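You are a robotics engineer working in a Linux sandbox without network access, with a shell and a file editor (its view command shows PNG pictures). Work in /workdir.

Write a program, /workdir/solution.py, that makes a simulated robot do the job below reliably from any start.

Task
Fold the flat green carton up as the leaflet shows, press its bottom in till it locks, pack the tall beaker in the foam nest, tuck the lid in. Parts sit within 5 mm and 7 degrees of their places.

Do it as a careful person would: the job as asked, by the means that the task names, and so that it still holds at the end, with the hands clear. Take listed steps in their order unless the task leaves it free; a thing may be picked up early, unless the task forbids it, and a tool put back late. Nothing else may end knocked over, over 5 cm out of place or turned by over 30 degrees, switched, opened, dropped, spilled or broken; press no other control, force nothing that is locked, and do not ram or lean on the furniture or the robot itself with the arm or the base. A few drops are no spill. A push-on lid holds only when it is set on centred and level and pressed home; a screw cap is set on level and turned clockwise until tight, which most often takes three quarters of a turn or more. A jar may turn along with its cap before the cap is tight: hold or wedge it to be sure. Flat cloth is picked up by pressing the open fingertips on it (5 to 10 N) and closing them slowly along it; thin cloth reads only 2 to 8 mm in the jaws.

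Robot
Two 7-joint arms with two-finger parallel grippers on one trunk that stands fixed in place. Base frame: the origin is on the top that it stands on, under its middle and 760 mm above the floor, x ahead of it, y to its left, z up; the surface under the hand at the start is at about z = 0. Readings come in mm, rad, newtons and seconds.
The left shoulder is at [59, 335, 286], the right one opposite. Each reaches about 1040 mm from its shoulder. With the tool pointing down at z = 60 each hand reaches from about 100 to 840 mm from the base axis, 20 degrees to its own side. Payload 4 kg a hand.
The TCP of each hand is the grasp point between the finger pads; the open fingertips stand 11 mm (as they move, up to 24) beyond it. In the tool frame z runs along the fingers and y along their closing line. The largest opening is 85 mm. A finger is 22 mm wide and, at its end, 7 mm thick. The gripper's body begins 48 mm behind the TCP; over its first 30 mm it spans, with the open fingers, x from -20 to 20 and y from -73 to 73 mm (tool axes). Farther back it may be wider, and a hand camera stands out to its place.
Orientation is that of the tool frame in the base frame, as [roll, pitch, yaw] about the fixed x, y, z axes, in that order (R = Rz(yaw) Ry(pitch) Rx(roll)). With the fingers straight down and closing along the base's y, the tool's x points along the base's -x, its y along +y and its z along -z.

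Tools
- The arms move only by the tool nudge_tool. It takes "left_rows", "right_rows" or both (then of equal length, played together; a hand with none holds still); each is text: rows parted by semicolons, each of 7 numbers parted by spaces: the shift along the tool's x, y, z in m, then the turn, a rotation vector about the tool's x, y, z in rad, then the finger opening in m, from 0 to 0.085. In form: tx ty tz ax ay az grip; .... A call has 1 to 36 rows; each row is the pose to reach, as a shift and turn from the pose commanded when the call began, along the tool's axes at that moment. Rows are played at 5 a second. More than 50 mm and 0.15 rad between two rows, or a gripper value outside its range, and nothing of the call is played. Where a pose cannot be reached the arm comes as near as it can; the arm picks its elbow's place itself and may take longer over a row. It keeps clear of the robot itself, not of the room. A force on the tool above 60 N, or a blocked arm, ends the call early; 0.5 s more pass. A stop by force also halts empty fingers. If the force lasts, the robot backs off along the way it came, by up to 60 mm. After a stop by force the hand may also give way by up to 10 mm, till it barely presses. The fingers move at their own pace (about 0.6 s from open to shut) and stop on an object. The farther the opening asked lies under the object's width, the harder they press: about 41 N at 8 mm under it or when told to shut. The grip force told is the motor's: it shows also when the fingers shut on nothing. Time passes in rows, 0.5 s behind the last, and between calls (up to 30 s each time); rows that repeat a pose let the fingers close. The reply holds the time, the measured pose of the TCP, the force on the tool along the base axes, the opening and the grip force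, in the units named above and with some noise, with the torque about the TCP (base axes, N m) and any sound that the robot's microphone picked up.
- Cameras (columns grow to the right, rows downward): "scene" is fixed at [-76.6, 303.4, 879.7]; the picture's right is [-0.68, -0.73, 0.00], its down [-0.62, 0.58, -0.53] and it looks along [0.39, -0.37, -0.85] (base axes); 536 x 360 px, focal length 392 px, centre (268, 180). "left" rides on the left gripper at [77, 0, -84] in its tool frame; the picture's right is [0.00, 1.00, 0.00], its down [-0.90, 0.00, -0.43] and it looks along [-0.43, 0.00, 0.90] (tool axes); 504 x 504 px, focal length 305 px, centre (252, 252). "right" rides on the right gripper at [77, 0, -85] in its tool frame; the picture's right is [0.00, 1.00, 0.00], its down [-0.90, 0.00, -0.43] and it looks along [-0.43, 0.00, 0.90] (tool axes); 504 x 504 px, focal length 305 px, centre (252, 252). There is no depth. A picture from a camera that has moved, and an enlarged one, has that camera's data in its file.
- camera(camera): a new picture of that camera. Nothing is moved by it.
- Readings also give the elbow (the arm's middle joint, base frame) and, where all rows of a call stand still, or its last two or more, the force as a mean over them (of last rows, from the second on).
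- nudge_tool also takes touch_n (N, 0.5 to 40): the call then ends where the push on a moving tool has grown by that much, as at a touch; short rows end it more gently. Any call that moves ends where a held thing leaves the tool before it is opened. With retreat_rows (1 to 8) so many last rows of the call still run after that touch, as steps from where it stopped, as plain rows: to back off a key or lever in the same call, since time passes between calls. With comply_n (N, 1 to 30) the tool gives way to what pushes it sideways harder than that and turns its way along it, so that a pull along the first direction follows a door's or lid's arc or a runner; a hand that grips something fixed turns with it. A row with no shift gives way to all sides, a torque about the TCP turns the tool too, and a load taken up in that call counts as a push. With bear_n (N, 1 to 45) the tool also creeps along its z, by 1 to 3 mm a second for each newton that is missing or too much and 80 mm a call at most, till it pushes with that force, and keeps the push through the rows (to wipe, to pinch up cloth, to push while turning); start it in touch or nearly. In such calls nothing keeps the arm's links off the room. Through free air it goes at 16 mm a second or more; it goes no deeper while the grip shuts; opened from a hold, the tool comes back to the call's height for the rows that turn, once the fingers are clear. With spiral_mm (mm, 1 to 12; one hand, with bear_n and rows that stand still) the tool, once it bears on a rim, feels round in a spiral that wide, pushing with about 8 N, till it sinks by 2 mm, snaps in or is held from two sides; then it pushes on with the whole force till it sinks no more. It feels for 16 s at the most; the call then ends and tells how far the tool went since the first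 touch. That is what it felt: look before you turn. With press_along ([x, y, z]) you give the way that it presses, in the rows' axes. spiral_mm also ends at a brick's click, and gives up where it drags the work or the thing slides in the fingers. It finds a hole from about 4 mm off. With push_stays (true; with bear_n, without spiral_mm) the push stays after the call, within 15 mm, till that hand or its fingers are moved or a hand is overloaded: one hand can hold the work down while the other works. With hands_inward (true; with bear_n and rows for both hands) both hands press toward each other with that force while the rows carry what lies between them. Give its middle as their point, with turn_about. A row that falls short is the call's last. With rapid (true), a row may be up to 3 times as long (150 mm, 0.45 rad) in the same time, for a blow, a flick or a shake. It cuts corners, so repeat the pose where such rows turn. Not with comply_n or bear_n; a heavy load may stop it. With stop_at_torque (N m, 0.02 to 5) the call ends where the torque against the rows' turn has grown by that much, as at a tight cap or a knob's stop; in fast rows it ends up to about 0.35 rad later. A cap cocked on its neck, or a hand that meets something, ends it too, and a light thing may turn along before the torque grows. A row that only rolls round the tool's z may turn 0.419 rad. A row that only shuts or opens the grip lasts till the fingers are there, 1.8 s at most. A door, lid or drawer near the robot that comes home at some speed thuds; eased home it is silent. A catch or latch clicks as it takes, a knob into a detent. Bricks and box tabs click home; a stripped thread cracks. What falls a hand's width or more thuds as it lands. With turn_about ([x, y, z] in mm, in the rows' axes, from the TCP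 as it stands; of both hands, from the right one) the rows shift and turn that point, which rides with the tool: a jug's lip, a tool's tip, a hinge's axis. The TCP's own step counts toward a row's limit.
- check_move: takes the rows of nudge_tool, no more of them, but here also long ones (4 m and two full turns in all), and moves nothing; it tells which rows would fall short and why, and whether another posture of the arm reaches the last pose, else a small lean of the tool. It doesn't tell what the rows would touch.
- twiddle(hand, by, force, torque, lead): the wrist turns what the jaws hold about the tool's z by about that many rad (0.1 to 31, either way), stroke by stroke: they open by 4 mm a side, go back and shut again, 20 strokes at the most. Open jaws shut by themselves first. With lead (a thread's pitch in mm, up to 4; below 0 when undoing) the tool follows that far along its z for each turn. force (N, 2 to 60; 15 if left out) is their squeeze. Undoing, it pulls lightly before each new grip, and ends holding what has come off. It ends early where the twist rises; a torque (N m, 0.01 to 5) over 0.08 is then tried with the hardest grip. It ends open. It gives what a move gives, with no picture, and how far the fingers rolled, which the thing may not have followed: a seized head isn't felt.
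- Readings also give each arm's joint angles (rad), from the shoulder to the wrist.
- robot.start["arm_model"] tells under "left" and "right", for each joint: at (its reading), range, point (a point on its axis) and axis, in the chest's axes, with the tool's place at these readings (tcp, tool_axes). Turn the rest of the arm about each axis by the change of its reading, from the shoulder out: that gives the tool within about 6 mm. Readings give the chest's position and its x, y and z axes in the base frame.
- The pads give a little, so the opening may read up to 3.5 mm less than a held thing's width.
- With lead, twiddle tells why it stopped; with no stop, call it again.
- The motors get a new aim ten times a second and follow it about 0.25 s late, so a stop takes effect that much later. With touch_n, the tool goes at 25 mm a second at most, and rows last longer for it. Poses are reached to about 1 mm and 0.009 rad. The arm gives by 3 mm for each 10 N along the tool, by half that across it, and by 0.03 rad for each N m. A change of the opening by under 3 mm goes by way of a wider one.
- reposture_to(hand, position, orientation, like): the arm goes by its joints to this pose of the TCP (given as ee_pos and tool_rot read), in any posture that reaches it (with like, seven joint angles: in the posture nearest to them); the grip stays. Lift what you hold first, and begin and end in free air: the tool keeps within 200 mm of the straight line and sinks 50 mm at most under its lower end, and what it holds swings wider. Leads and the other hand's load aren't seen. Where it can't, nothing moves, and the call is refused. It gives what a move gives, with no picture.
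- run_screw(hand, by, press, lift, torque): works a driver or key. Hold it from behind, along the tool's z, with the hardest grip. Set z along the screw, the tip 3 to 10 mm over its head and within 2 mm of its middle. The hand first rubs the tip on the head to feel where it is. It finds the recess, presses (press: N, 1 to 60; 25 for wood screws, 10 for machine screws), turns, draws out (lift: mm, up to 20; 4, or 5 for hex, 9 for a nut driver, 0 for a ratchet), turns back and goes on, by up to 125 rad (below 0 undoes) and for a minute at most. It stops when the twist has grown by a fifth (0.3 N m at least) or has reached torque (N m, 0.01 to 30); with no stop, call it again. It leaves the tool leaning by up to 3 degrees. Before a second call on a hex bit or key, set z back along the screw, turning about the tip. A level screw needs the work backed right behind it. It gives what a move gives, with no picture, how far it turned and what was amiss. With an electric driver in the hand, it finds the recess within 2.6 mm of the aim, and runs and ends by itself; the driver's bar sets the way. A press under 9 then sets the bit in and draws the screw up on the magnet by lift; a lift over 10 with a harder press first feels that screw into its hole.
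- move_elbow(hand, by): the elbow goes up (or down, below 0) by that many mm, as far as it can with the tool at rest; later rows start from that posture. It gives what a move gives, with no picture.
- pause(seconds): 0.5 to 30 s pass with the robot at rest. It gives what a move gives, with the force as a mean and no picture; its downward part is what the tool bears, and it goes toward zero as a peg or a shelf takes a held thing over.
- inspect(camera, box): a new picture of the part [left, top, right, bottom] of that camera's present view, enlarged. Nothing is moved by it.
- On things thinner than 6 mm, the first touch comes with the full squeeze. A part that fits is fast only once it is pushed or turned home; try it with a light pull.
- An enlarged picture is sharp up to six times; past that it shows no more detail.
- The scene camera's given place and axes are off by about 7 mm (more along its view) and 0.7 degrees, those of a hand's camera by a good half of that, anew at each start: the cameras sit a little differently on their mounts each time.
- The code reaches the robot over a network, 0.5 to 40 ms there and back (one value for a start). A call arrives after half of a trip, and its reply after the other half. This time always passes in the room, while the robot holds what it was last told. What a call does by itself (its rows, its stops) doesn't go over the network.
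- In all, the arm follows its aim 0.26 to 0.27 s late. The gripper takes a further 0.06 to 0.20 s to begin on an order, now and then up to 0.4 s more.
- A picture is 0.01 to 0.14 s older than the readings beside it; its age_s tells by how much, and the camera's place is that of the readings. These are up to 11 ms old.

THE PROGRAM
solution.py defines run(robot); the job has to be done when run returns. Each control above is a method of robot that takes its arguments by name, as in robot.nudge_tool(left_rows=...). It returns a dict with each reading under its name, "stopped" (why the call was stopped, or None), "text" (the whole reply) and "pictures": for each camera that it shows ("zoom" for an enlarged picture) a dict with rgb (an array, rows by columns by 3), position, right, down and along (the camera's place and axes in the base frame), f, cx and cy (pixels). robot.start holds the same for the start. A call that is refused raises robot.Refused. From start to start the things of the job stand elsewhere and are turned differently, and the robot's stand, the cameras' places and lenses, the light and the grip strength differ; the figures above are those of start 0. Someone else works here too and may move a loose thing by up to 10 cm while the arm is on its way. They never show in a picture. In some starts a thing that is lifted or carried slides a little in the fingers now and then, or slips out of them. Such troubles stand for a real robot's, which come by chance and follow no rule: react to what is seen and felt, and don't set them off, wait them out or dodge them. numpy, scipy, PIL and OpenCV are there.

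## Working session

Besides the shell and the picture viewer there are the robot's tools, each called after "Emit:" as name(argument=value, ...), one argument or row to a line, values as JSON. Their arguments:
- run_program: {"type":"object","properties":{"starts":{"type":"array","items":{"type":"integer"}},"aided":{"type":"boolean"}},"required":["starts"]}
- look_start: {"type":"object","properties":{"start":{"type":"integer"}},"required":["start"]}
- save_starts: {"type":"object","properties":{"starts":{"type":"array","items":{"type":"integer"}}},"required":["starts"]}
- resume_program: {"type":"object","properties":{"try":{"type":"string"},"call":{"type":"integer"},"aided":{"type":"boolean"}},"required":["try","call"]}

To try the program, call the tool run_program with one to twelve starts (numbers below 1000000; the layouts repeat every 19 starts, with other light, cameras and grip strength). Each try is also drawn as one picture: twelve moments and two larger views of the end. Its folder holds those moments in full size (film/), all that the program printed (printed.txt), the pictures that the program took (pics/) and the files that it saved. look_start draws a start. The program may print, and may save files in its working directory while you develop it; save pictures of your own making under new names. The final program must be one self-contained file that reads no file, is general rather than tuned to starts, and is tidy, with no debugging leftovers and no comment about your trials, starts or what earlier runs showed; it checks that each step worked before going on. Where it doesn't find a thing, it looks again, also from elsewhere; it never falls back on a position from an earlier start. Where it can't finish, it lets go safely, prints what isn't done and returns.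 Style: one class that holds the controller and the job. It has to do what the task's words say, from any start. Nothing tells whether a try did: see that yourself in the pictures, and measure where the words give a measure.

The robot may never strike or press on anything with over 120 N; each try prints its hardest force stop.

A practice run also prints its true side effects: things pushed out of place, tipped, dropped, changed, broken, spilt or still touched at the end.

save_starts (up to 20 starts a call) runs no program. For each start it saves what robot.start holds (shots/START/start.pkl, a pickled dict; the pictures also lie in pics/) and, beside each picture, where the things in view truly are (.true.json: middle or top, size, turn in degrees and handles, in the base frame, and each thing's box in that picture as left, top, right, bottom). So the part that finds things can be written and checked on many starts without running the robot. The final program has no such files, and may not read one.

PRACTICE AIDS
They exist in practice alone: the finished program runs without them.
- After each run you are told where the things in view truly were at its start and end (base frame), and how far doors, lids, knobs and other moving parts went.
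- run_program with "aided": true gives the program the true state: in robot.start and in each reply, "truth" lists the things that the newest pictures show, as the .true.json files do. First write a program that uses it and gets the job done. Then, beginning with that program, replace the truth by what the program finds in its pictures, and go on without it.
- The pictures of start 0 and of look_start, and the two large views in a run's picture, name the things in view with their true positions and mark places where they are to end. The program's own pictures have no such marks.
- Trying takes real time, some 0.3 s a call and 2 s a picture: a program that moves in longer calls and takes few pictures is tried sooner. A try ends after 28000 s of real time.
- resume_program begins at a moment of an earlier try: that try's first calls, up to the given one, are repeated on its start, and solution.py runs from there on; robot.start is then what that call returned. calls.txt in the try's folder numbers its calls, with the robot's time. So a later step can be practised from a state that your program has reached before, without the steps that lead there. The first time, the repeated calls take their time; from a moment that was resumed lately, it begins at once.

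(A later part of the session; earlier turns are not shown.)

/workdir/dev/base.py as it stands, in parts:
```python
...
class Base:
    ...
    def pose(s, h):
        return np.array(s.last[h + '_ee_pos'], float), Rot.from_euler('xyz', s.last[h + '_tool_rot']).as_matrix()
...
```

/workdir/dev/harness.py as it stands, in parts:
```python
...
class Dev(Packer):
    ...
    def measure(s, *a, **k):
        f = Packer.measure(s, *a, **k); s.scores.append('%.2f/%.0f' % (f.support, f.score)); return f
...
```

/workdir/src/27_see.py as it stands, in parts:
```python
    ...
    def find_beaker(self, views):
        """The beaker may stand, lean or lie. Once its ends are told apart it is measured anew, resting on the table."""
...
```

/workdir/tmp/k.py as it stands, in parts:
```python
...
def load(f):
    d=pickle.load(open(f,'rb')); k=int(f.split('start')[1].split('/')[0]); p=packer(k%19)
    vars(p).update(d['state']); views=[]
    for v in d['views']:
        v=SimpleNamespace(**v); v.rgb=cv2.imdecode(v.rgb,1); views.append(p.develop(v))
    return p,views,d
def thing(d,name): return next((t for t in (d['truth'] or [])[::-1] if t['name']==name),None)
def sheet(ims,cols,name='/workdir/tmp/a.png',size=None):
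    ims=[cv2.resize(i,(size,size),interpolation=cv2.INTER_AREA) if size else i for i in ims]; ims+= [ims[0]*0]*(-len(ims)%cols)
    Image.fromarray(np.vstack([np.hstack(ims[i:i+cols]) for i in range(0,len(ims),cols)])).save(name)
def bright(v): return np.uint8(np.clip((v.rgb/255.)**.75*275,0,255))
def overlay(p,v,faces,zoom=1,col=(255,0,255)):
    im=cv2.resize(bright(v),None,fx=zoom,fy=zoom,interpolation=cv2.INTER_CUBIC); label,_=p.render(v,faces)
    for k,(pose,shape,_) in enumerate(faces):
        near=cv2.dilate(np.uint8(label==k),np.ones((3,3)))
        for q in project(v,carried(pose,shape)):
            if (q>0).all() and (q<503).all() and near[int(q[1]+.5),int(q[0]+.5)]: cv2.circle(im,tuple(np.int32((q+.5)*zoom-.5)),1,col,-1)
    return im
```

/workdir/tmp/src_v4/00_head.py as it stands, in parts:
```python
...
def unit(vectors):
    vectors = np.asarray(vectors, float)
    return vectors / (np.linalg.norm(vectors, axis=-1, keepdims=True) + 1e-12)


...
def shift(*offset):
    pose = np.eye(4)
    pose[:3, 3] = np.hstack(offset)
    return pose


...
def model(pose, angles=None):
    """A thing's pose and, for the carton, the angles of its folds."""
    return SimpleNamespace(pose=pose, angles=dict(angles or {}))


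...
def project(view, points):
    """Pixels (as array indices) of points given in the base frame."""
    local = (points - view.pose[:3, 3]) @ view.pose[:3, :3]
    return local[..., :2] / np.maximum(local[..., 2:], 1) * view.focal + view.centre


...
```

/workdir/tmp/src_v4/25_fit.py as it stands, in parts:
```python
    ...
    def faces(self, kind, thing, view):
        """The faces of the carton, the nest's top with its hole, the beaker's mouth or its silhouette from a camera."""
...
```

Emit:
run_program(
  starts=[3023,3032,3030,3034],
  aided=true,
)

```text
start 3023: the program ran to its end; ended at 689 s after 446 calls; force stops 0; side effects: none; picture: runs/052_start3023/film.png
truly, at the start (base frame, mm): green beaker carton middle [291.0, 129.0, 0.0], turned 38.0 degrees; foam nest middle [257.0, -135.0, 32.0], turned 76.0 degrees; tall beaker middle [418.0, -169.0, 54.0], turned -132.0 degrees; tuck flap middle [607.0, 113.0, 235.0], turned to 63.0 degrees (shut 90.0, open 0.0); tuck flap middle [622.0, -121.0, 270.0], turned to 78.0 degrees (shut 90.0, open 0.0); front wall middle [618.0, -121.0, 178.0], turned to 90.0 degrees (shut 0.0, open 90.0); front wall middle [611.0, 113.0, 178.0], turned to 89.9 degrees (shut 0.0, open 90.0); first dust flap middle [664.0, -156.0, 242.0], turned to 80.0 degrees (shut 90.0, open 0.0); tuck flap middle [612.0, -115.0, 111.0], turned to 58.0 degrees (shut 90.0, open 0.0); lid middle [660.0, 113.0, 242.0], turned to 87.2 degrees (shut 90.0, open -15.0); lid middle [672.0, -122.0, 259.0], turned to 67.0 degrees (shut 90.0, open -15.0); tuck flap middle [620.0, -4.0, 267.0], turned to 87.0 degrees (shut 90.0, open 0.0); side wall middle [667.0, -176.0, 179.0], turned to 90.0 degrees (shut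 0.0, open 90.0); second dust flap middle [666.0, -87.0, 242.0], turned to 80.0 degrees (shut 90.0, open 0.0); notched bottom flap middle [648.0, -121.0, 123.0], turned to 89.8 degrees (shut 90.0, open 0.0); front wall middle [616.0, -4.0, 178.0], turned to 89.9 degrees (shut 0.0, open 90.0)
truly, at the end (base frame, mm): green beaker carton middle [380.0, 120.0, 60.0], turned 177.0 degrees; tuck flap middle [622.0, -121.0, 270.0], turned to 78.0 degrees (shut 90.0, open 0.0); green beaker carton tuck flap middle [385.0, 217.0, 110.0], turned to 96.6 degrees (shut 90.0, open 0.0); green beaker carton lid middle [382.0, 169.0, 120.0], turned to 89.8 degrees (shut 90.0, open 0.0); green beaker carton second dust flap middle [416.0, 170.0, 119.0], turned to 89.6 degrees (shut 90.0, open 0.0); green beaker carton first dust flap middle [347.0, 174.0, 119.0], turned to 89.6 degrees (shut 90.0, open 0.0); tuck flap middle [607.0, 113.0, 235.0], turned to 63.0 degrees (shut 90.0, open 0.0); first dust flap middle [664.0, -156.0, 242.0], turned to 80.0 degrees (shut 90.0, open 0.0); lid middle [672.0, -122.0, 259.0], turned to 67.0 degrees (shut 90.0, open -15.0); tuck flap middle [618.0, 351.0, 141.0], turned to 87.0 degrees (shut 90.0, open 0.0); front wall middle [618.0, -121.0, 178.0], turned to 90.0 degrees (shut 0.0, open 90.0); tuck flap middle [620.0, 235.0, 133.0], turned to 86.0 degrees (shut 90.0, open 0.0); second dust flap middle [666.0, -87.0, 242.0], turned to 80.0 degrees (shut 90.0, open 0.0); lid middle [660.0, 113.0, 242.0], turned to 87.2 degrees (shut 90.0, open -15.0); green beaker carton front wall middle [384.0, 219.0, 58.0], turned to 89.3 degrees (shut 90.0, open 4.0); side wall middle [667.0, -176.0, 179.0], turned to 90.0 degrees (shut 0.0, open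 90.0)
truly, parts that move: tuck flap turns from 90 (shut) to 0 (open) degrees: 63 at the start, 63 to 63 on the way, 63 at the end; tuck flap turns from 90 (shut) to 0 (open) degrees: 78 at the start, 78 to 78 on the way, 78 at the end; front wall turns from 0 (shut) to 90 (open) degrees: 90 at the start, 90 to 90 on the way, 90 at the end; front wall turns from 0 (shut) to 90 (open) degrees: 89.9 at the start, 89.9 to 89.9 on the way, 89.9 at the end; first dust flap turns from 90 (shut) to 0 (open) degrees: 80 at the start, 12.5 to 88.5 on the way, 80 at the end; tuck flap turns from 90 (shut) to 0 (open) degrees: 58 at the start, 58 to 58 on the way, 58 at the end; lid turns from 90 (shut) to -15 (open) degrees: 87.2 at the start, 87.2 to 87.2 on the way, 87.2 at the end; lid turns from 90 (shut) to -15 (open) degrees: 67 at the start, 67 to 67 on the way, 67 at the end
insert nest: dropped
insert beaker: the carton is not seen where it was
close lid: the carton is not seen where it was
survey: the carton is not seen on the table
survey: the carton is not seen on the table
survey: the carton is not seen on the table
survey: the carton is not seen on the table
survey: the carton is not seen on the table
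survey: the carton is not seen on the table
Not done: tuck the lid in.

start 3032: the program ran to its end; ended at 546 s after 344 calls; force stops 0; side effects: none; picture: runs/052_start3032/film.png
truly, at the start (base frame, mm): green beaker carton middle [293.0, 244.0, 0.0], turned 117.0 degrees; foam nest middle [184.0, -6.0, 32.0], turned 133.0 degrees; tall beaker middle [336.0, 36.0, 54.0], turned 90.0 degrees; tuck flap middle [568.0, 501.0, 141.0], turned to 87.0 degrees (shut 90.0, open 0.0); tuck flap middle [572.0, 29.0, 270.0], turned to 78.0 degrees (shut 90.0, open 0.0); front wall middle [568.0, 29.0, 178.0], turned to 90.0 degrees (shut 0.0, open 90.0); lid middle [618.0, 499.0, 135.0], turned to 72.0 degrees (shut 90.0, open -15.0); tuck flap middle [570.0, 385.0, 133.0], turned to 86.0 degrees (shut 90.0, open 0.0); first dust flap middle [611.0, 465.0, 121.0], turned to 82.0 degrees (shut 90.0, open 0.0); second dust flap middle [614.0, 534.0, 121.0], turned to 82.0 degrees (shut 90.0, open 0.0); second dust flap middle [616.0, 418.0, 121.0], turned to 84.5 degrees (shut 90.0, open 0.0); first dust flap middle [615.0, -6.0, 242.0], turned to 80.0 degrees (shut 90.0, open 0.0); white foam pad middle [723.0, 491.0, 296.0], turned -90.0 degrees; front wall middle [566.0, 146.0, 178.0], turned to 89.9 degrees (shut 0.0, open 90.0); lid middle [622.0, 28.0, 259.0], turned to 67.0 degrees (shut 90.0, open -15.0); lid middle [620.0, 383.0, 131.0], turned to 76.5 degrees (shut 90.0, open -15.0)
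truly, at the end (base frame, mm): green beaker carton middle [390.0, 163.0, 60.0], turned 177.0 degrees; foam nest middle [391.0, 214.0, 28.0], turned -3.0 degrees; tall beaker middle [276.0, 178.0, 29.0], turned -98.0 degrees; green beaker carton tuck flap middle [390.0, 163.0, 228.0], turned to -0.0 degrees (shut 90.0, open 0.0); tuck flap middle [557.0, 263.0, 235.0], turned to 63.0 degrees (shut 90.0, open 0.0); green beaker carton first dust flap middle [332.0, 218.0, 138.0], turned to -15.5 degrees (shut 90.0, open 0.0); tuck flap middle [568.0, 501.0, 141.0], turned to 87.0 degrees (shut 90.0, open 0.0); second hooked bottom flap middle [273.0, 503.0, 38.0], turned to 3.6 degrees (shut 90.0, open 0.0); bottom tongue flap middle [265.0, 524.0, 40.0], turned to -3.5 degrees (shut 90.0, open 0.0); gift carton blank middle [350.0, 525.0, 38.0], turned -90.0 degrees; green beaker carton lid middle [390.0, 163.0, 169.0], turned to -0.2 degrees (shut 90.0, open 0.0); tuck flap middle [570.0, 385.0, 133.0], turned to 86.0 degrees (shut 90.0, open 0.0); bottom tongue flap middle [262.0, 531.0, 37.0], turned to -3.7 degrees (shut 90.0, open 0.0); gift carton blank middle [337.0, 523.0, 33.0], turned -93.0 degrees; foam offcut middle [430.0, -475.0, 9.0], turned -57.0 degrees; second hooked bottom flap middle [259.0, 507.0, 31.0], turned to 2.5 degrees (shut 90.0, open 0.0)
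truly, parts that move: tuck flap turns from 90 (shut) to 0 (open) degrees: 87 at the start, 87 to 87 on the way, 87 at the end; tuck flap turns from 90 (shut) to 0 (open) degrees: 78 at the start, 78 to 78 on the way, 78 at the end; front wall turns from 0 (shut) to 90 (open) degrees: 90 at the start, 90 to 90 on the way, 90 at the end; lid turns from 90 (shut) to -15 (open) degrees: 72 at the start, 72 to 72 on the way, 72 at the end; tuck flap turns from 90 (shut) to 0 (open) degrees: 86 at the start, 86 to 86 on the way, 86 at the end; first dust flap turns from 90 (shut) to 0 (open) degrees: 82 at the start, 82 to 82 on the way, 82 at the end; second dust flap turns from 90 (shut) to 0 (open) degrees: 82 at the start, 82 to 82 on the way, 82 at the end; second dust flap turns from 90 (shut) to 0 (open) degrees: 84.5 at the start, 84.5 to 84.5 on the way, 84.5 at the end
insert beaker: dropped
pick tipped: the left arm finds no way to reach there
pick tipped: the right hand was stopped: a row fell short
pick tipped: the left arm finds no way to reach there
pick tipped: the right hand was stopped: a row fell short
survey: the carton is not seen on the table
pick tipped: the left arm finds no way to reach there
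Not done: put the beaker in; tuck the lid in.

start 3030: the program ran to its end; ended at 277 s after 154 calls; force stops 0; side effects: none; picture: runs/052_start3030/film.png
truly, at the start (base frame, mm): green beaker carton middle [264.0, 116.0, 0.0], turned -21.0 degrees; foam nest middle [228.0, -182.0, 32.0], turned 119.0 degrees; tall beaker middle [340.0, -157.0, 54.0], turned 87.0 degrees; tuck flap middle [607.0, 113.0, 235.0], turned to 63.0 degrees (shut 90.0, open 0.0); front wall middle [611.0, 113.0, 178.0], turned to 89.9 degrees (shut 0.0, open 90.0); tuck flap middle [622.0, -121.0, 270.0], turned to 78.0 degrees (shut 90.0, open 0.0); lid middle [660.0, 113.0, 242.0], turned to 87.2 degrees (shut 90.0, open -15.0); tuck flap middle [620.0, -4.0, 267.0], turned to 87.0 degrees (shut 90.0, open 0.0); first dust flap middle [664.0, -156.0, 242.0], turned to 80.0 degrees (shut 90.0, open 0.0); tuck flap middle [613.0, 117.0, 111.0], turned to 58.0 degrees (shut 90.0, open 0.0); front wall middle [616.0, -4.0, 178.0], turned to 89.9 degrees (shut 0.0, open 90.0); other side wall middle [661.0, 167.0, 180.0], turned to 89.9 degrees (shut 0.0, open 90.0); front wall middle [618.0, -121.0, 178.0], turned to 90.0 degrees (shut 0.0, open 90.0); second dust flap middle [663.0, 31.0, 242.0], turned to 80.0 degrees (shut 90.0, open 0.0); side wall middle [667.0, -176.0, 179.0], turned to 90.0 degrees (shut 0.0, open 90.0); side wall middle [660.0, 58.0, 179.0], turned to 89.9 degrees (shut 0.0, open 90.0)
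truly, at the end (base frame, mm): green beaker carton middle [379.0, 127.0, 60.0], turned -180.0 degrees; foam nest middle [222.0, 20.0, 24.0], turned 120.0 degrees; tall beaker middle [340.0, -157.0, 54.0], turned 87.0 degrees; green beaker carton tuck flap middle [379.0, 126.0, 228.0], turned to 0.0 degrees (shut 90.0, open 0.0); green beaker carton first dust flap middle [317.0, 179.0, 138.0], turned to -17.0 degrees (shut 90.0, open 0.0); green beaker carton lid middle [379.0, 127.0, 169.0], turned to -0.3 degrees (shut 90.0, open 0.0); green beaker carton side wall middle [323.0, 176.0, 59.0], turned to 89.0 degrees (shut 90.0, open 4.0); beaker board middle [250.0, -161.0, 4.0], turned -73.0 degrees; green beaker carton first hooked bottom flap middle [344.0, 161.0, 2.0], turned to 89.8 degrees (shut 90.0, open 0.0); green beaker carton second dust flap middle [438.0, 180.0, 138.0], turned to -16.2 degrees (shut 90.0, open 0.0); green beaker carton bottom tongue flap middle [379.0, 153.0, 1.0], turned to 89.8 degrees (shut 90.0, open 0.0); green beaker carton front wall middle [377.0, 226.0, 58.0], turned to 89.0 degrees (shut 90.0, open 4.0); green beaker carton other side wall middle [433.0, 177.0, 59.0], turned to 89.0 degrees (shut 90.0, open 4.0); green beaker carton notched bottom flap middle [377.0, 197.0, 3.0], turned to 89.9 degrees (shut 90.0, open 0.0); count key middle [239.0, -308.0, 37.0], slid to -0.0 (shut 0.0, open 5.0); tuck flap middle [622.0, -121.0, 270.0], turned to 78.0 degrees (shut 90.0, open 0.0)
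truly, parts that move: tuck flap turns from 90 (shut) to 0 (open) degrees: 63 at the start, 63 to 63 on the way, 63 at the end; front wall turns from 0 (shut) to 90 (open) degrees: 89.9 at the start, 89.9 to 89.9 on the way, 89.9 at the end; tuck flap turns from 90 (shut) to 0 (open) degrees: 78 at the start, 78 to 78 on the way, 78 at the end; lid turns from 90 (shut) to -15 (open) degrees: 87.2 at the start, 2.4 to 87.2 on the way, 67 at the end; tuck flap turns from 90 (shut) to 0 (open) degrees: 87 at the start, 87 to 87 on the way, 87 at the end; first dust flap turns from 90 (shut) to 0 (open) degrees: 80 at the start, 80 to 88.5 on the way, 80 at the end; tuck flap turns from 90 (shut) to 0 (open) degrees: 58 at the start, 58 to 58 on the way, 58 at the end; front wall turns from 0 (shut) to 90 (open) degrees: 89.9 at the start, 89.9 to 89.9 on the way, 89.9 at the end
<lambda>: the left hand was stopped: stopped in row 13 (left hand): the held thing left the tool; the commanded pose is now the measured one
Not done: put the nest in; put the beaker in; tuck the lid in.

start 3034: the program ran to its end; ended at 524 s after 297 calls; force stops 0; side effects: none; picture: runs/052_start3034/film.png
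truly, at the start (base frame, mm): green beaker carton middle [324.0, 227.0, 1.0], turned -68.0 degrees; foam nest middle [207.0, 3.0, 32.0], turned -108.0 degrees; tall beaker middle [366.0, 45.0, 54.0], turned 104.0 degrees; tuck flap middle [622.0, 79.0, 270.0], turned to 78.0 degrees (shut 90.0, open 0.0); front wall middle [618.0, 79.0, 178.0], turned to 90.0 degrees (shut 0.0, open 90.0); side wall middle [667.0, 24.0, 179.0], turned to 90.0 degrees (shut 0.0, open 90.0); boxed beaker leaflet middle [585.0, -153.0, 124.0], turned -90.0 degrees; tuck flap middle [612.0, 85.0, 111.0], turned to 58.0 degrees (shut 90.0, open 0.0); tuck flap middle [618.0, 551.0, 141.0], turned to 87.0 degrees (shut 90.0, open 0.0); notched bottom flap middle [648.0, 79.0, 123.0], turned to 89.8 degrees (shut 90.0, open 0.0); tuck flap middle [620.0, 435.0, 133.0], turned to 86.0 degrees (shut 90.0, open 0.0); front wall middle [616.0, 85.0, 58.0], turned to 90.0 degrees (shut 0.0, open 90.0); lid middle [668.0, 549.0, 135.0], turned to 72.0 degrees (shut 90.0, open -15.0); first dust flap middle [661.0, 515.0, 121.0], turned to 82.0 degrees (shut 90.0, open 0.0); second dust flap middle [664.0, 584.0, 121.0], turned to 82.0 degrees (shut 90.0, open 0.0); side wall middle [666.0, 142.0, 179.0], turned to 89.9 degrees (shut 0.0, open 90.0)
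truly, at the end (base frame, mm): green beaker carton middle [382.0, 175.0, 60.0], turned 178.0 degrees; green beaker carton lid middle [384.0, 224.0, 120.0], turned to 90.0 degrees (shut 90.0, open 0.0); green beaker carton first dust flap middle [349.0, 229.0, 119.0], turned to 89.7 degrees (shut 90.0, open 0.0); green beaker carton tuck flap middle [386.0, 272.0, 110.0], turned to 97.1 degrees (shut 90.0, open 0.0); tuck flap middle [607.0, 313.0, 235.0], turned to 63.0 degrees (shut 90.0, open 0.0); tuck flap middle [620.0, 196.0, 267.0], turned to 87.0 degrees (shut 90.0, open 0.0); green beaker carton front wall middle [385.0, 274.0, 58.0], turned to 89.3 degrees (shut 90.0, open 4.0); green beaker carton side wall middle [329.0, 227.0, 59.0], turned to 89.3 degrees (shut 90.0, open 4.0); green beaker carton other side wall middle [438.0, 222.0, 59.0], turned to 89.3 degrees (shut 90.0, open 4.0); front wall middle [611.0, 313.0, 178.0], turned to 89.9 degrees (shut 0.0, open 90.0); front wall middle [616.0, 196.0, 178.0], turned to 89.9 degrees (shut 0.0, open 90.0); lid middle [660.0, 313.0, 242.0], turned to 87.2 degrees (shut 90.0, open -15.0); lid middle [669.0, 196.0, 258.0], turned to 68.5 degrees (shut 90.0, open -15.0); tuck flap middle [622.0, 79.0, 270.0], turned to 78.0 degrees (shut 90.0, open 0.0); first dust flap middle [662.0, 161.0, 242.0], turned to 80.0 degrees (shut 90.0, open 0.0); side wall middle [660.0, 258.0, 179.0], turned to 89.9 degrees (shut 0.0, open 90.0)
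truly, parts that move: tuck flap turns from 90 (shut) to 0 (open) degrees: 78 at the start, 78 to 78 on the way, 78 at the end; front wall turns from 0 (shut) to 90 (open) degrees: 90 at the start, 90 to 90 on the way, 90 at the end; side wall turns from 0 (shut) to 90 (open) degrees: 90 at the start, 90 to 90 on the way, 90 at the end; tuck flap turns from 90 (shut) to 0 (open) degrees: 58 at the start, 58 to 58 on the way, 58 at the end; tuck flap turns from 90 (shut) to 0 (open) degrees: 87 at the start, 87 to 87 on the way, 87 at the end; notched bottom flap turns from 90 (shut) to 0 (open) degrees: 89.8 at the start, 89.8 to 89.8 on the way, 89.8 at the end; tuck flap turns from 90 (shut) to 0 (open) degrees: 86 at the start, 86 to 86 on the way, 86 at the end; front wall turns from 0 (shut) to 90 (open) degrees: 90 at the start, 90 to 90 on the way, 90 at the end
insert nest: the carton is not seen where it was
insert beaker: dropped
```

```bash
cd /workdir; f() { sed -E 's/(hook|notched|tongue|tube|dust)[0-9]?=[-0-9]+ //g; s/ F \[.*op / op /; s/  +/ /g' | cut -c1-${1:-170}; }; sed -n '/INJECT/,$p' runs/052_start3032/log.txt | grep -v -E '^(recover|survey)' | f | head -20; echo;  sed -n '/INJECT insert_beaker/,/^bend_tuck/p' runs/052_start3034/log.txt | f; echo; sed -n '/INJECT insert_nest/,/^pick_nest/p' runs/052_start3023/log.txt | f;  grep -A3 'INJECT \(pick_\|squeeze\)' runs/052_start30{23,34}/log.txt | cut -c24- | grep -E 'see|SETB|INJ' | f 130
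```

```text
 INJECT insert_beaker ('drop', 0.35)
insert_beaker call 172 t 302.2
 JUMP m nest (173, [382.0, 213.0, 28.0], 0.0, 2) (174, [391.0, 214.0, 28.0], -3.0, 2) nudge_tool
 call 174 nudge_tool ['heard: thud']
SETBACK c174 dropped
 fail nest beaker c174 t306 ([390.0, 163.0, 60.0], 177.0, 90) op 48.1 84.5 ('nest', [391.0, 214.0, 28.0], 2) ('beaker', [285.0, 223.0, 29.0], 89)
 JUMP beaker (174, [285.0, 223.0, 29.0], 78.0, 89) (175, [277.0, 186.0, 29.0], 69.0, 89) pause
 see c197 thin 0.85 0.67 0.77/182 0.76/180 err [-0.3 -0.6 -0.5] [ 0. -0. 0.] nest [-8. -3. -0.9] 3 0 2 beaker [-0.6 0.3 -0.3] 90 89
pick_tipped call 198 t 339.8
SETBACK c199 the left arm finds no way to reach there
 fail nest beaker c199 t341 ([390.0, 163.0, 60.0], 177.0, 90) op 85.3 84.5 ('nest', [391.0, 214.0, 28.0], 2) ('beaker', [276.0, 178.0, 29.0], 89)
 see c221 thin 0.72 0.58 0.43/53 0.61/109 err [-0.2 0.8 1.5] [-1. -0. 0.] nest [-8. -3. -0.9] 3 0 2 beaker [-0.1 0.5 -0.3] 91 89
pick_tipped call 222 t 371.4
 see c227 beak aslant 0.86/34 moved [ 1. -1. 1.] beaker [-1.4 -0.2 -0.3] 90 89
 call 228 nudge_tool ['right hand out of reach, approached as far as the arm can: row 3 (row 3: the arm would meet the other arm; short by 18.0 mm and 0.0 rad)']
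 SHORT [('right', [1.59, 0.91, -0.11, 1.42, 0.83, 1.21, -2.32], array([212.1, 189.9, 93.1]))]
SETBACK c229 the right hand was stopped: a row fell short
 fail nest beaker c229 t383 ([390.0, 163.0, 60.0], 177.0, 90) op 85.3 84.5 ('nest', [391.0, 214.0, 28.0], 2) ('beaker', [276.0, 178.0, 29.0], 89)
 see c249 thin 0.78 0.63 0.67/139 0.67/137 err [-0.6 -0.3 -1.1] [ 1. -0. -0.] nest [-8. -3. -0.9] 3 0 2 beaker [0. 0.3 0.7] 89 89
pick_tipped call 250 t 412.3

 INJECT insert_beaker ('drop', 0.2)
insert_beaker call 192 t 322.2
SETBACK c194 dropped
 fail nest beaker c194 t326 ([383.0, 176.0, 60.0], 179.0, 90) op 48.5 85.0 ('nest', [380.0, 224.0, 28.0], 2) ('beaker', [367.0, 43.0, 54.0], 0)
recover call 194 t 325.7
survey call 196 t 329.1
 see c214 thin 0.93 0.90 0.91/297 0.91/295 err [ 1.2 -0.2 -0.1] [ 0. 0. -0.] nest [ 1.4 1.5 -1.4] -1 0 2 beaker [-0.5 -0.3 -0.2] 1 0
pick_beaker call 215 t 353.7
 see c218 beak upright 0.90/40 moved [0. 1. 2.] beaker [-0.3 0.2 1.7] 0 0
insert_beaker call 224 t 366.2
 see c227 beak held 0.82/23 moved [ 1. 1. -1.] beaker [-0.3 0.6 1. ] 0 0
 see c227 cart standing 0.90/176 moved [0. 0. 0.]
 beaker True c233 t380 lid=-6 ([383.0, 176.0, 60.0], 179.0, 90) op 56.4 85.0 ('beaker', [379.0, 226.0, 62.0], 0)
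 see c238 cart standing 0.94/217 moved [-3. 0. -4.] err [ 1.4 -0.1 -0.1] [0. 0. 0.]
bend_tuck call 238 t 387.6

 INJECT insert_nest ('drop', 0.4)
insert_nest call 149 t 254.7
 call 151 nudge_tool ['heard: thud']
SETBACK c151 dropped
 fail nest beaker c151 t260 ([380.0, 126.0, 60.0], 179.0, 90) op 8.3 84.7 ('nest', [220.0, -125.0, 29.0], 7) ('beaker', [418.0, -169.0, 54.0], 0)
recover call 151 t 259.8
survey call 153 t 263.1
 see c172 thin 0.89 0.99 0.58 0.56/41 0.47/33 err [ 1.2 0.4 -0.2] [-0. 1. 0.] nest [-0.6 -0.5 0.3] 0 7 7 beaker [ 8.4 -19.3 0.9] 28 0
pick_nest call 173 t 291.6
txt: INJECT pick_beaker ('move', 'beaker', (25, 20))
txt- see c220 beak upright 0.90/40 moved [-24. -21. -1.] beaker [ 0.5 -0.6 0.6] 0 0
txt- INJECT insert_beaker ('move', 'carton', (-40, 60))
txt: INJECT pick_carton ('move', 'carton', (18, -22))
txt- see c23 cart lying 0.86/64 moved [-26. -10. 0.] err [ 2. -1.3 -1.8] [-0. 1. -1.]
txt: INJECT pick_nest ('move', 'nest', (-25, 30))
txt- see c138 nest 0.94/97 moved [-21. -32. -0.] nest [-0.7 -0.3 0.3] 0 0 0
txt- INJECT insert_nest ('move', 'carton', (25, -25))
txt: INJECT squeeze_tuck ('move', 'carton', (20, -25))
```

View /workdir/runs/052_start3032/film.png

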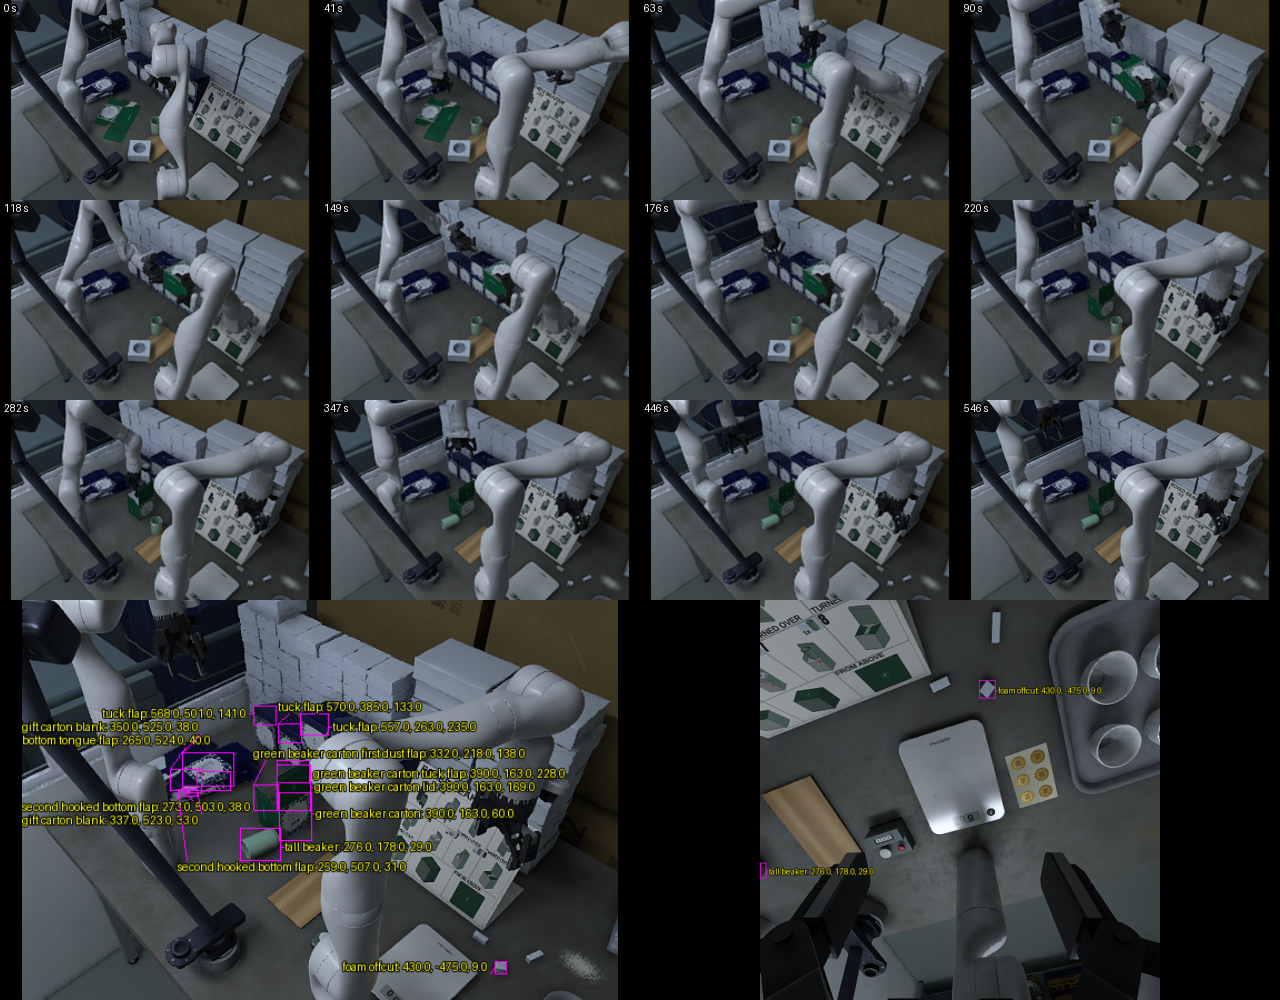

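```bash
cd /workdir; export OMP_NUM_THREADS=1 OPENBLAS_NUM_THREADS=1; f() { sed -E 's/(hook|notched|tongue|tube|dust)[0-9]?=[-0-9]+ //g; s/ F \[.*op / op /; s/  +/ /g' | cut -c1-${1:-170}; }; sed -n '/^pick_nest call 173/,/^pick_beaker/p' runs/052_start3023/log.txt | grep -v -E '^    nest' | f; cat > tmp/p2.py <<'E'
exec(open('/workdir/tmp/k.py').read())
p,v,d=load('/workdir/runs/052_start3023/see_172_things.pkl')
b=p.find_beaker(v); t=thing(d,'tall beaker'); print(b.pose[:3,3],b.support,t['centre'])
good=p.measure('beaker',model(shift(t['centre'])),v,shift(t['centre']),(3,3,2,3,3,3)); print(good.pose[:3,3],good.support,good.score)
sheet([overlay(p,x,p.faces('beaker',b,x)) for x in v],4,size=350)
E
python3 tmp/p2.py; grep -h "thin" runs/052_start3032/log.txt | cut -c1-60
```

```text
pick_nest call 173 t 291.6
 see c176 nest 0.96/108 moved [ 1. -0. -0.] nest [-0.1 -0.1 0.3] 0 7 7
insert_nest call 182 t 305.2
 see c185 nest held 0.58/20 moved [-1. -1. 1.] nest [-0.9 0.1 0.1] 0 1 1
 see c185 cart standing 0.91/122 moved [-0. 0. 0.]
 see c196 cart standing 0.96/226 moved [-1. -0. -1.] err [ 0.5 0.4 -1.1] [0. 0. 0.]
pick_tipped call 196 t 330.6
 see c201 beak aslant 0.44/10 moved [-3. -0. 2.] beaker [ 6.6 -15.7 0.9] 27 0
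 tipped beaker c206 t348 ([380.0, 126.0, 60.0], 179.0, 90) op 85.0 56.4 ('beaker', [417.0, -169.0, 54.0], 0)
stand_beaker call 207 t 349.6
 stood beaker c212 t363 ([380.0, 126.0, 60.0], 179.0, 90) op 85.0 56.4 ('beaker', [306.0, -2.0, 52.0], 27)
 JUMP beaker (212, [306.0, -2.0, 52.0], 83.0, 27) (213, [328.0, -14.0, 47.0], 89.0, 0) nudge_tool
 see c216 beak aslant 0.73/27 moved [-36. -1. -0.] beaker [-0.9 0.3 1.2] 1 0
 INJECT pick_beaker ('move', 'beaker', (25, 20))
pick_beaker call 217 t 371.4
[ 426.4 -188.3   54.9] 0.5606060606060606 [418.0, -169.0, 54.0]
[ 417.9 -169.1   54.3] 0.7433518225496466 85.09607754153372
    see c18 thin 0.98 0.99 0.71 0.83/248 0.83/249 err [ 0.  
    see c197 thin 0.85 0.67 0.77/182 0.76/180 err [-0.3 -0.6
    see c221 thin 0.72 0.58 0.43/53 0.61/109 err [-0.2  0.8 
    see c249 thin 0.78 0.63 0.67/139 0.67/137 err [-0.6 -0.3
    see c273 thin 0.76 0.75 0.73/156 0.73/154 err [0.2 0.4 0
    see c298 thin 0.11 err [0.2 0.4 0.3] [-0.  0.  0.] nest 
    see c319 thin 0.85 0.53 0.69/120 0.69/118 err [-0.8  0.1
    see c341 thin 0.77 0.76 0.73/155 0.73/156 err [ 0.  -0.2
```

View /workdir/tmp/a.png

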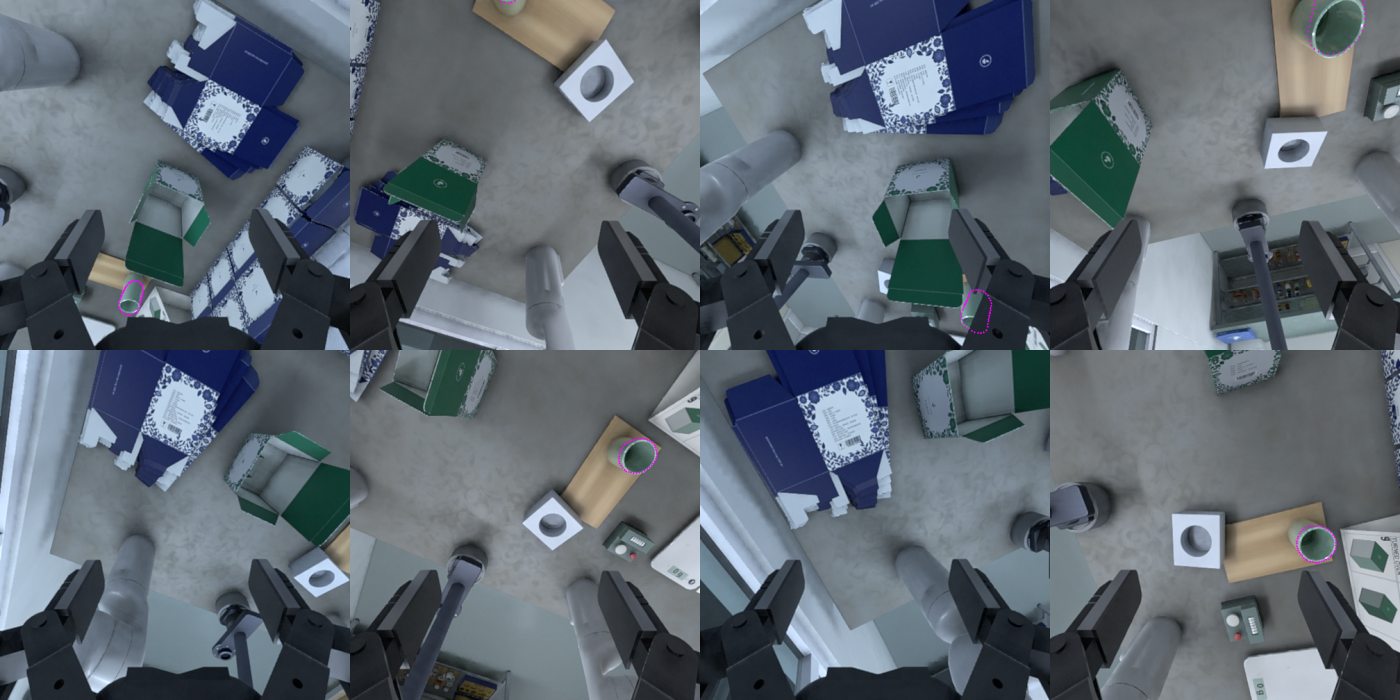

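```bash
cd /workdir; export OMP_NUM_THREADS=1 OPENBLAS_NUM_THREADS=1; ls runs/051_start3004/*things*; cat > tmp/p2.py <<'E'
exec(open('/workdir/tmp/k.py').read())
ims=[]
for f in sorted(glob.glob('/workdir/runs/051_start3004/see_*things.pkl'))[-3:-1]:
    p,v,d=load(f); c=np.array([316,257,47.])
    for x in v:
        q=project(x,c)
        if (q>20).all() and (q<484).all():
            im=cv2.getRectSubPix(bright(x),(150,150),tuple(map(float,q))); ev=cv2.getRectSubPix(cv2.resize(x.evidence['nest'],None,fx=3,fy=3),(150,150),tuple(map(float,q)))
            ims.append(cv2.resize(np.vstack([im,np.uint8(np.dstack([ev*127+128]*3))]),None,fx=1.2,fy=1.2)); print(unit(x.pose[:3,3]-c).round(2).tolist(),end=' ')
sheet(ims,8)
E
python3 tmp/p2.py
```

```text
runs/051_start3004/see_019_things.pkl
runs/051_start3004/see_052_things.pkl
runs/051_start3004/see_193_things.pkl
runs/051_start3004/see_226_things.pkl
runs/051_start3004/see_251_things.pkl
runs/051_start3004/see_275_things.pkl
runs/051_start3004/see_301_things.pkl
runs/051_start3004/see_326_things.pkl
runs/051_start3004/see_350_things.pkl
[0.06, 0.21, 0.98] [0.1, -0.69, 0.71] [0.52, 0.19, 0.83] [0.42, -0.68, 0.6] [0.27, 0.06, 0.96] [0.27, 0.2, 0.94] [-0.09, 0.34, 0.94] [0.03, -0.62, 0.79] [0.37, 0.38, 0.85] [0.39, -0.6, 0.7] [0.15, 0.25, 0.96] [0.11, -0.46, 0.88] [0.16, 0.4, 0.91] 
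```

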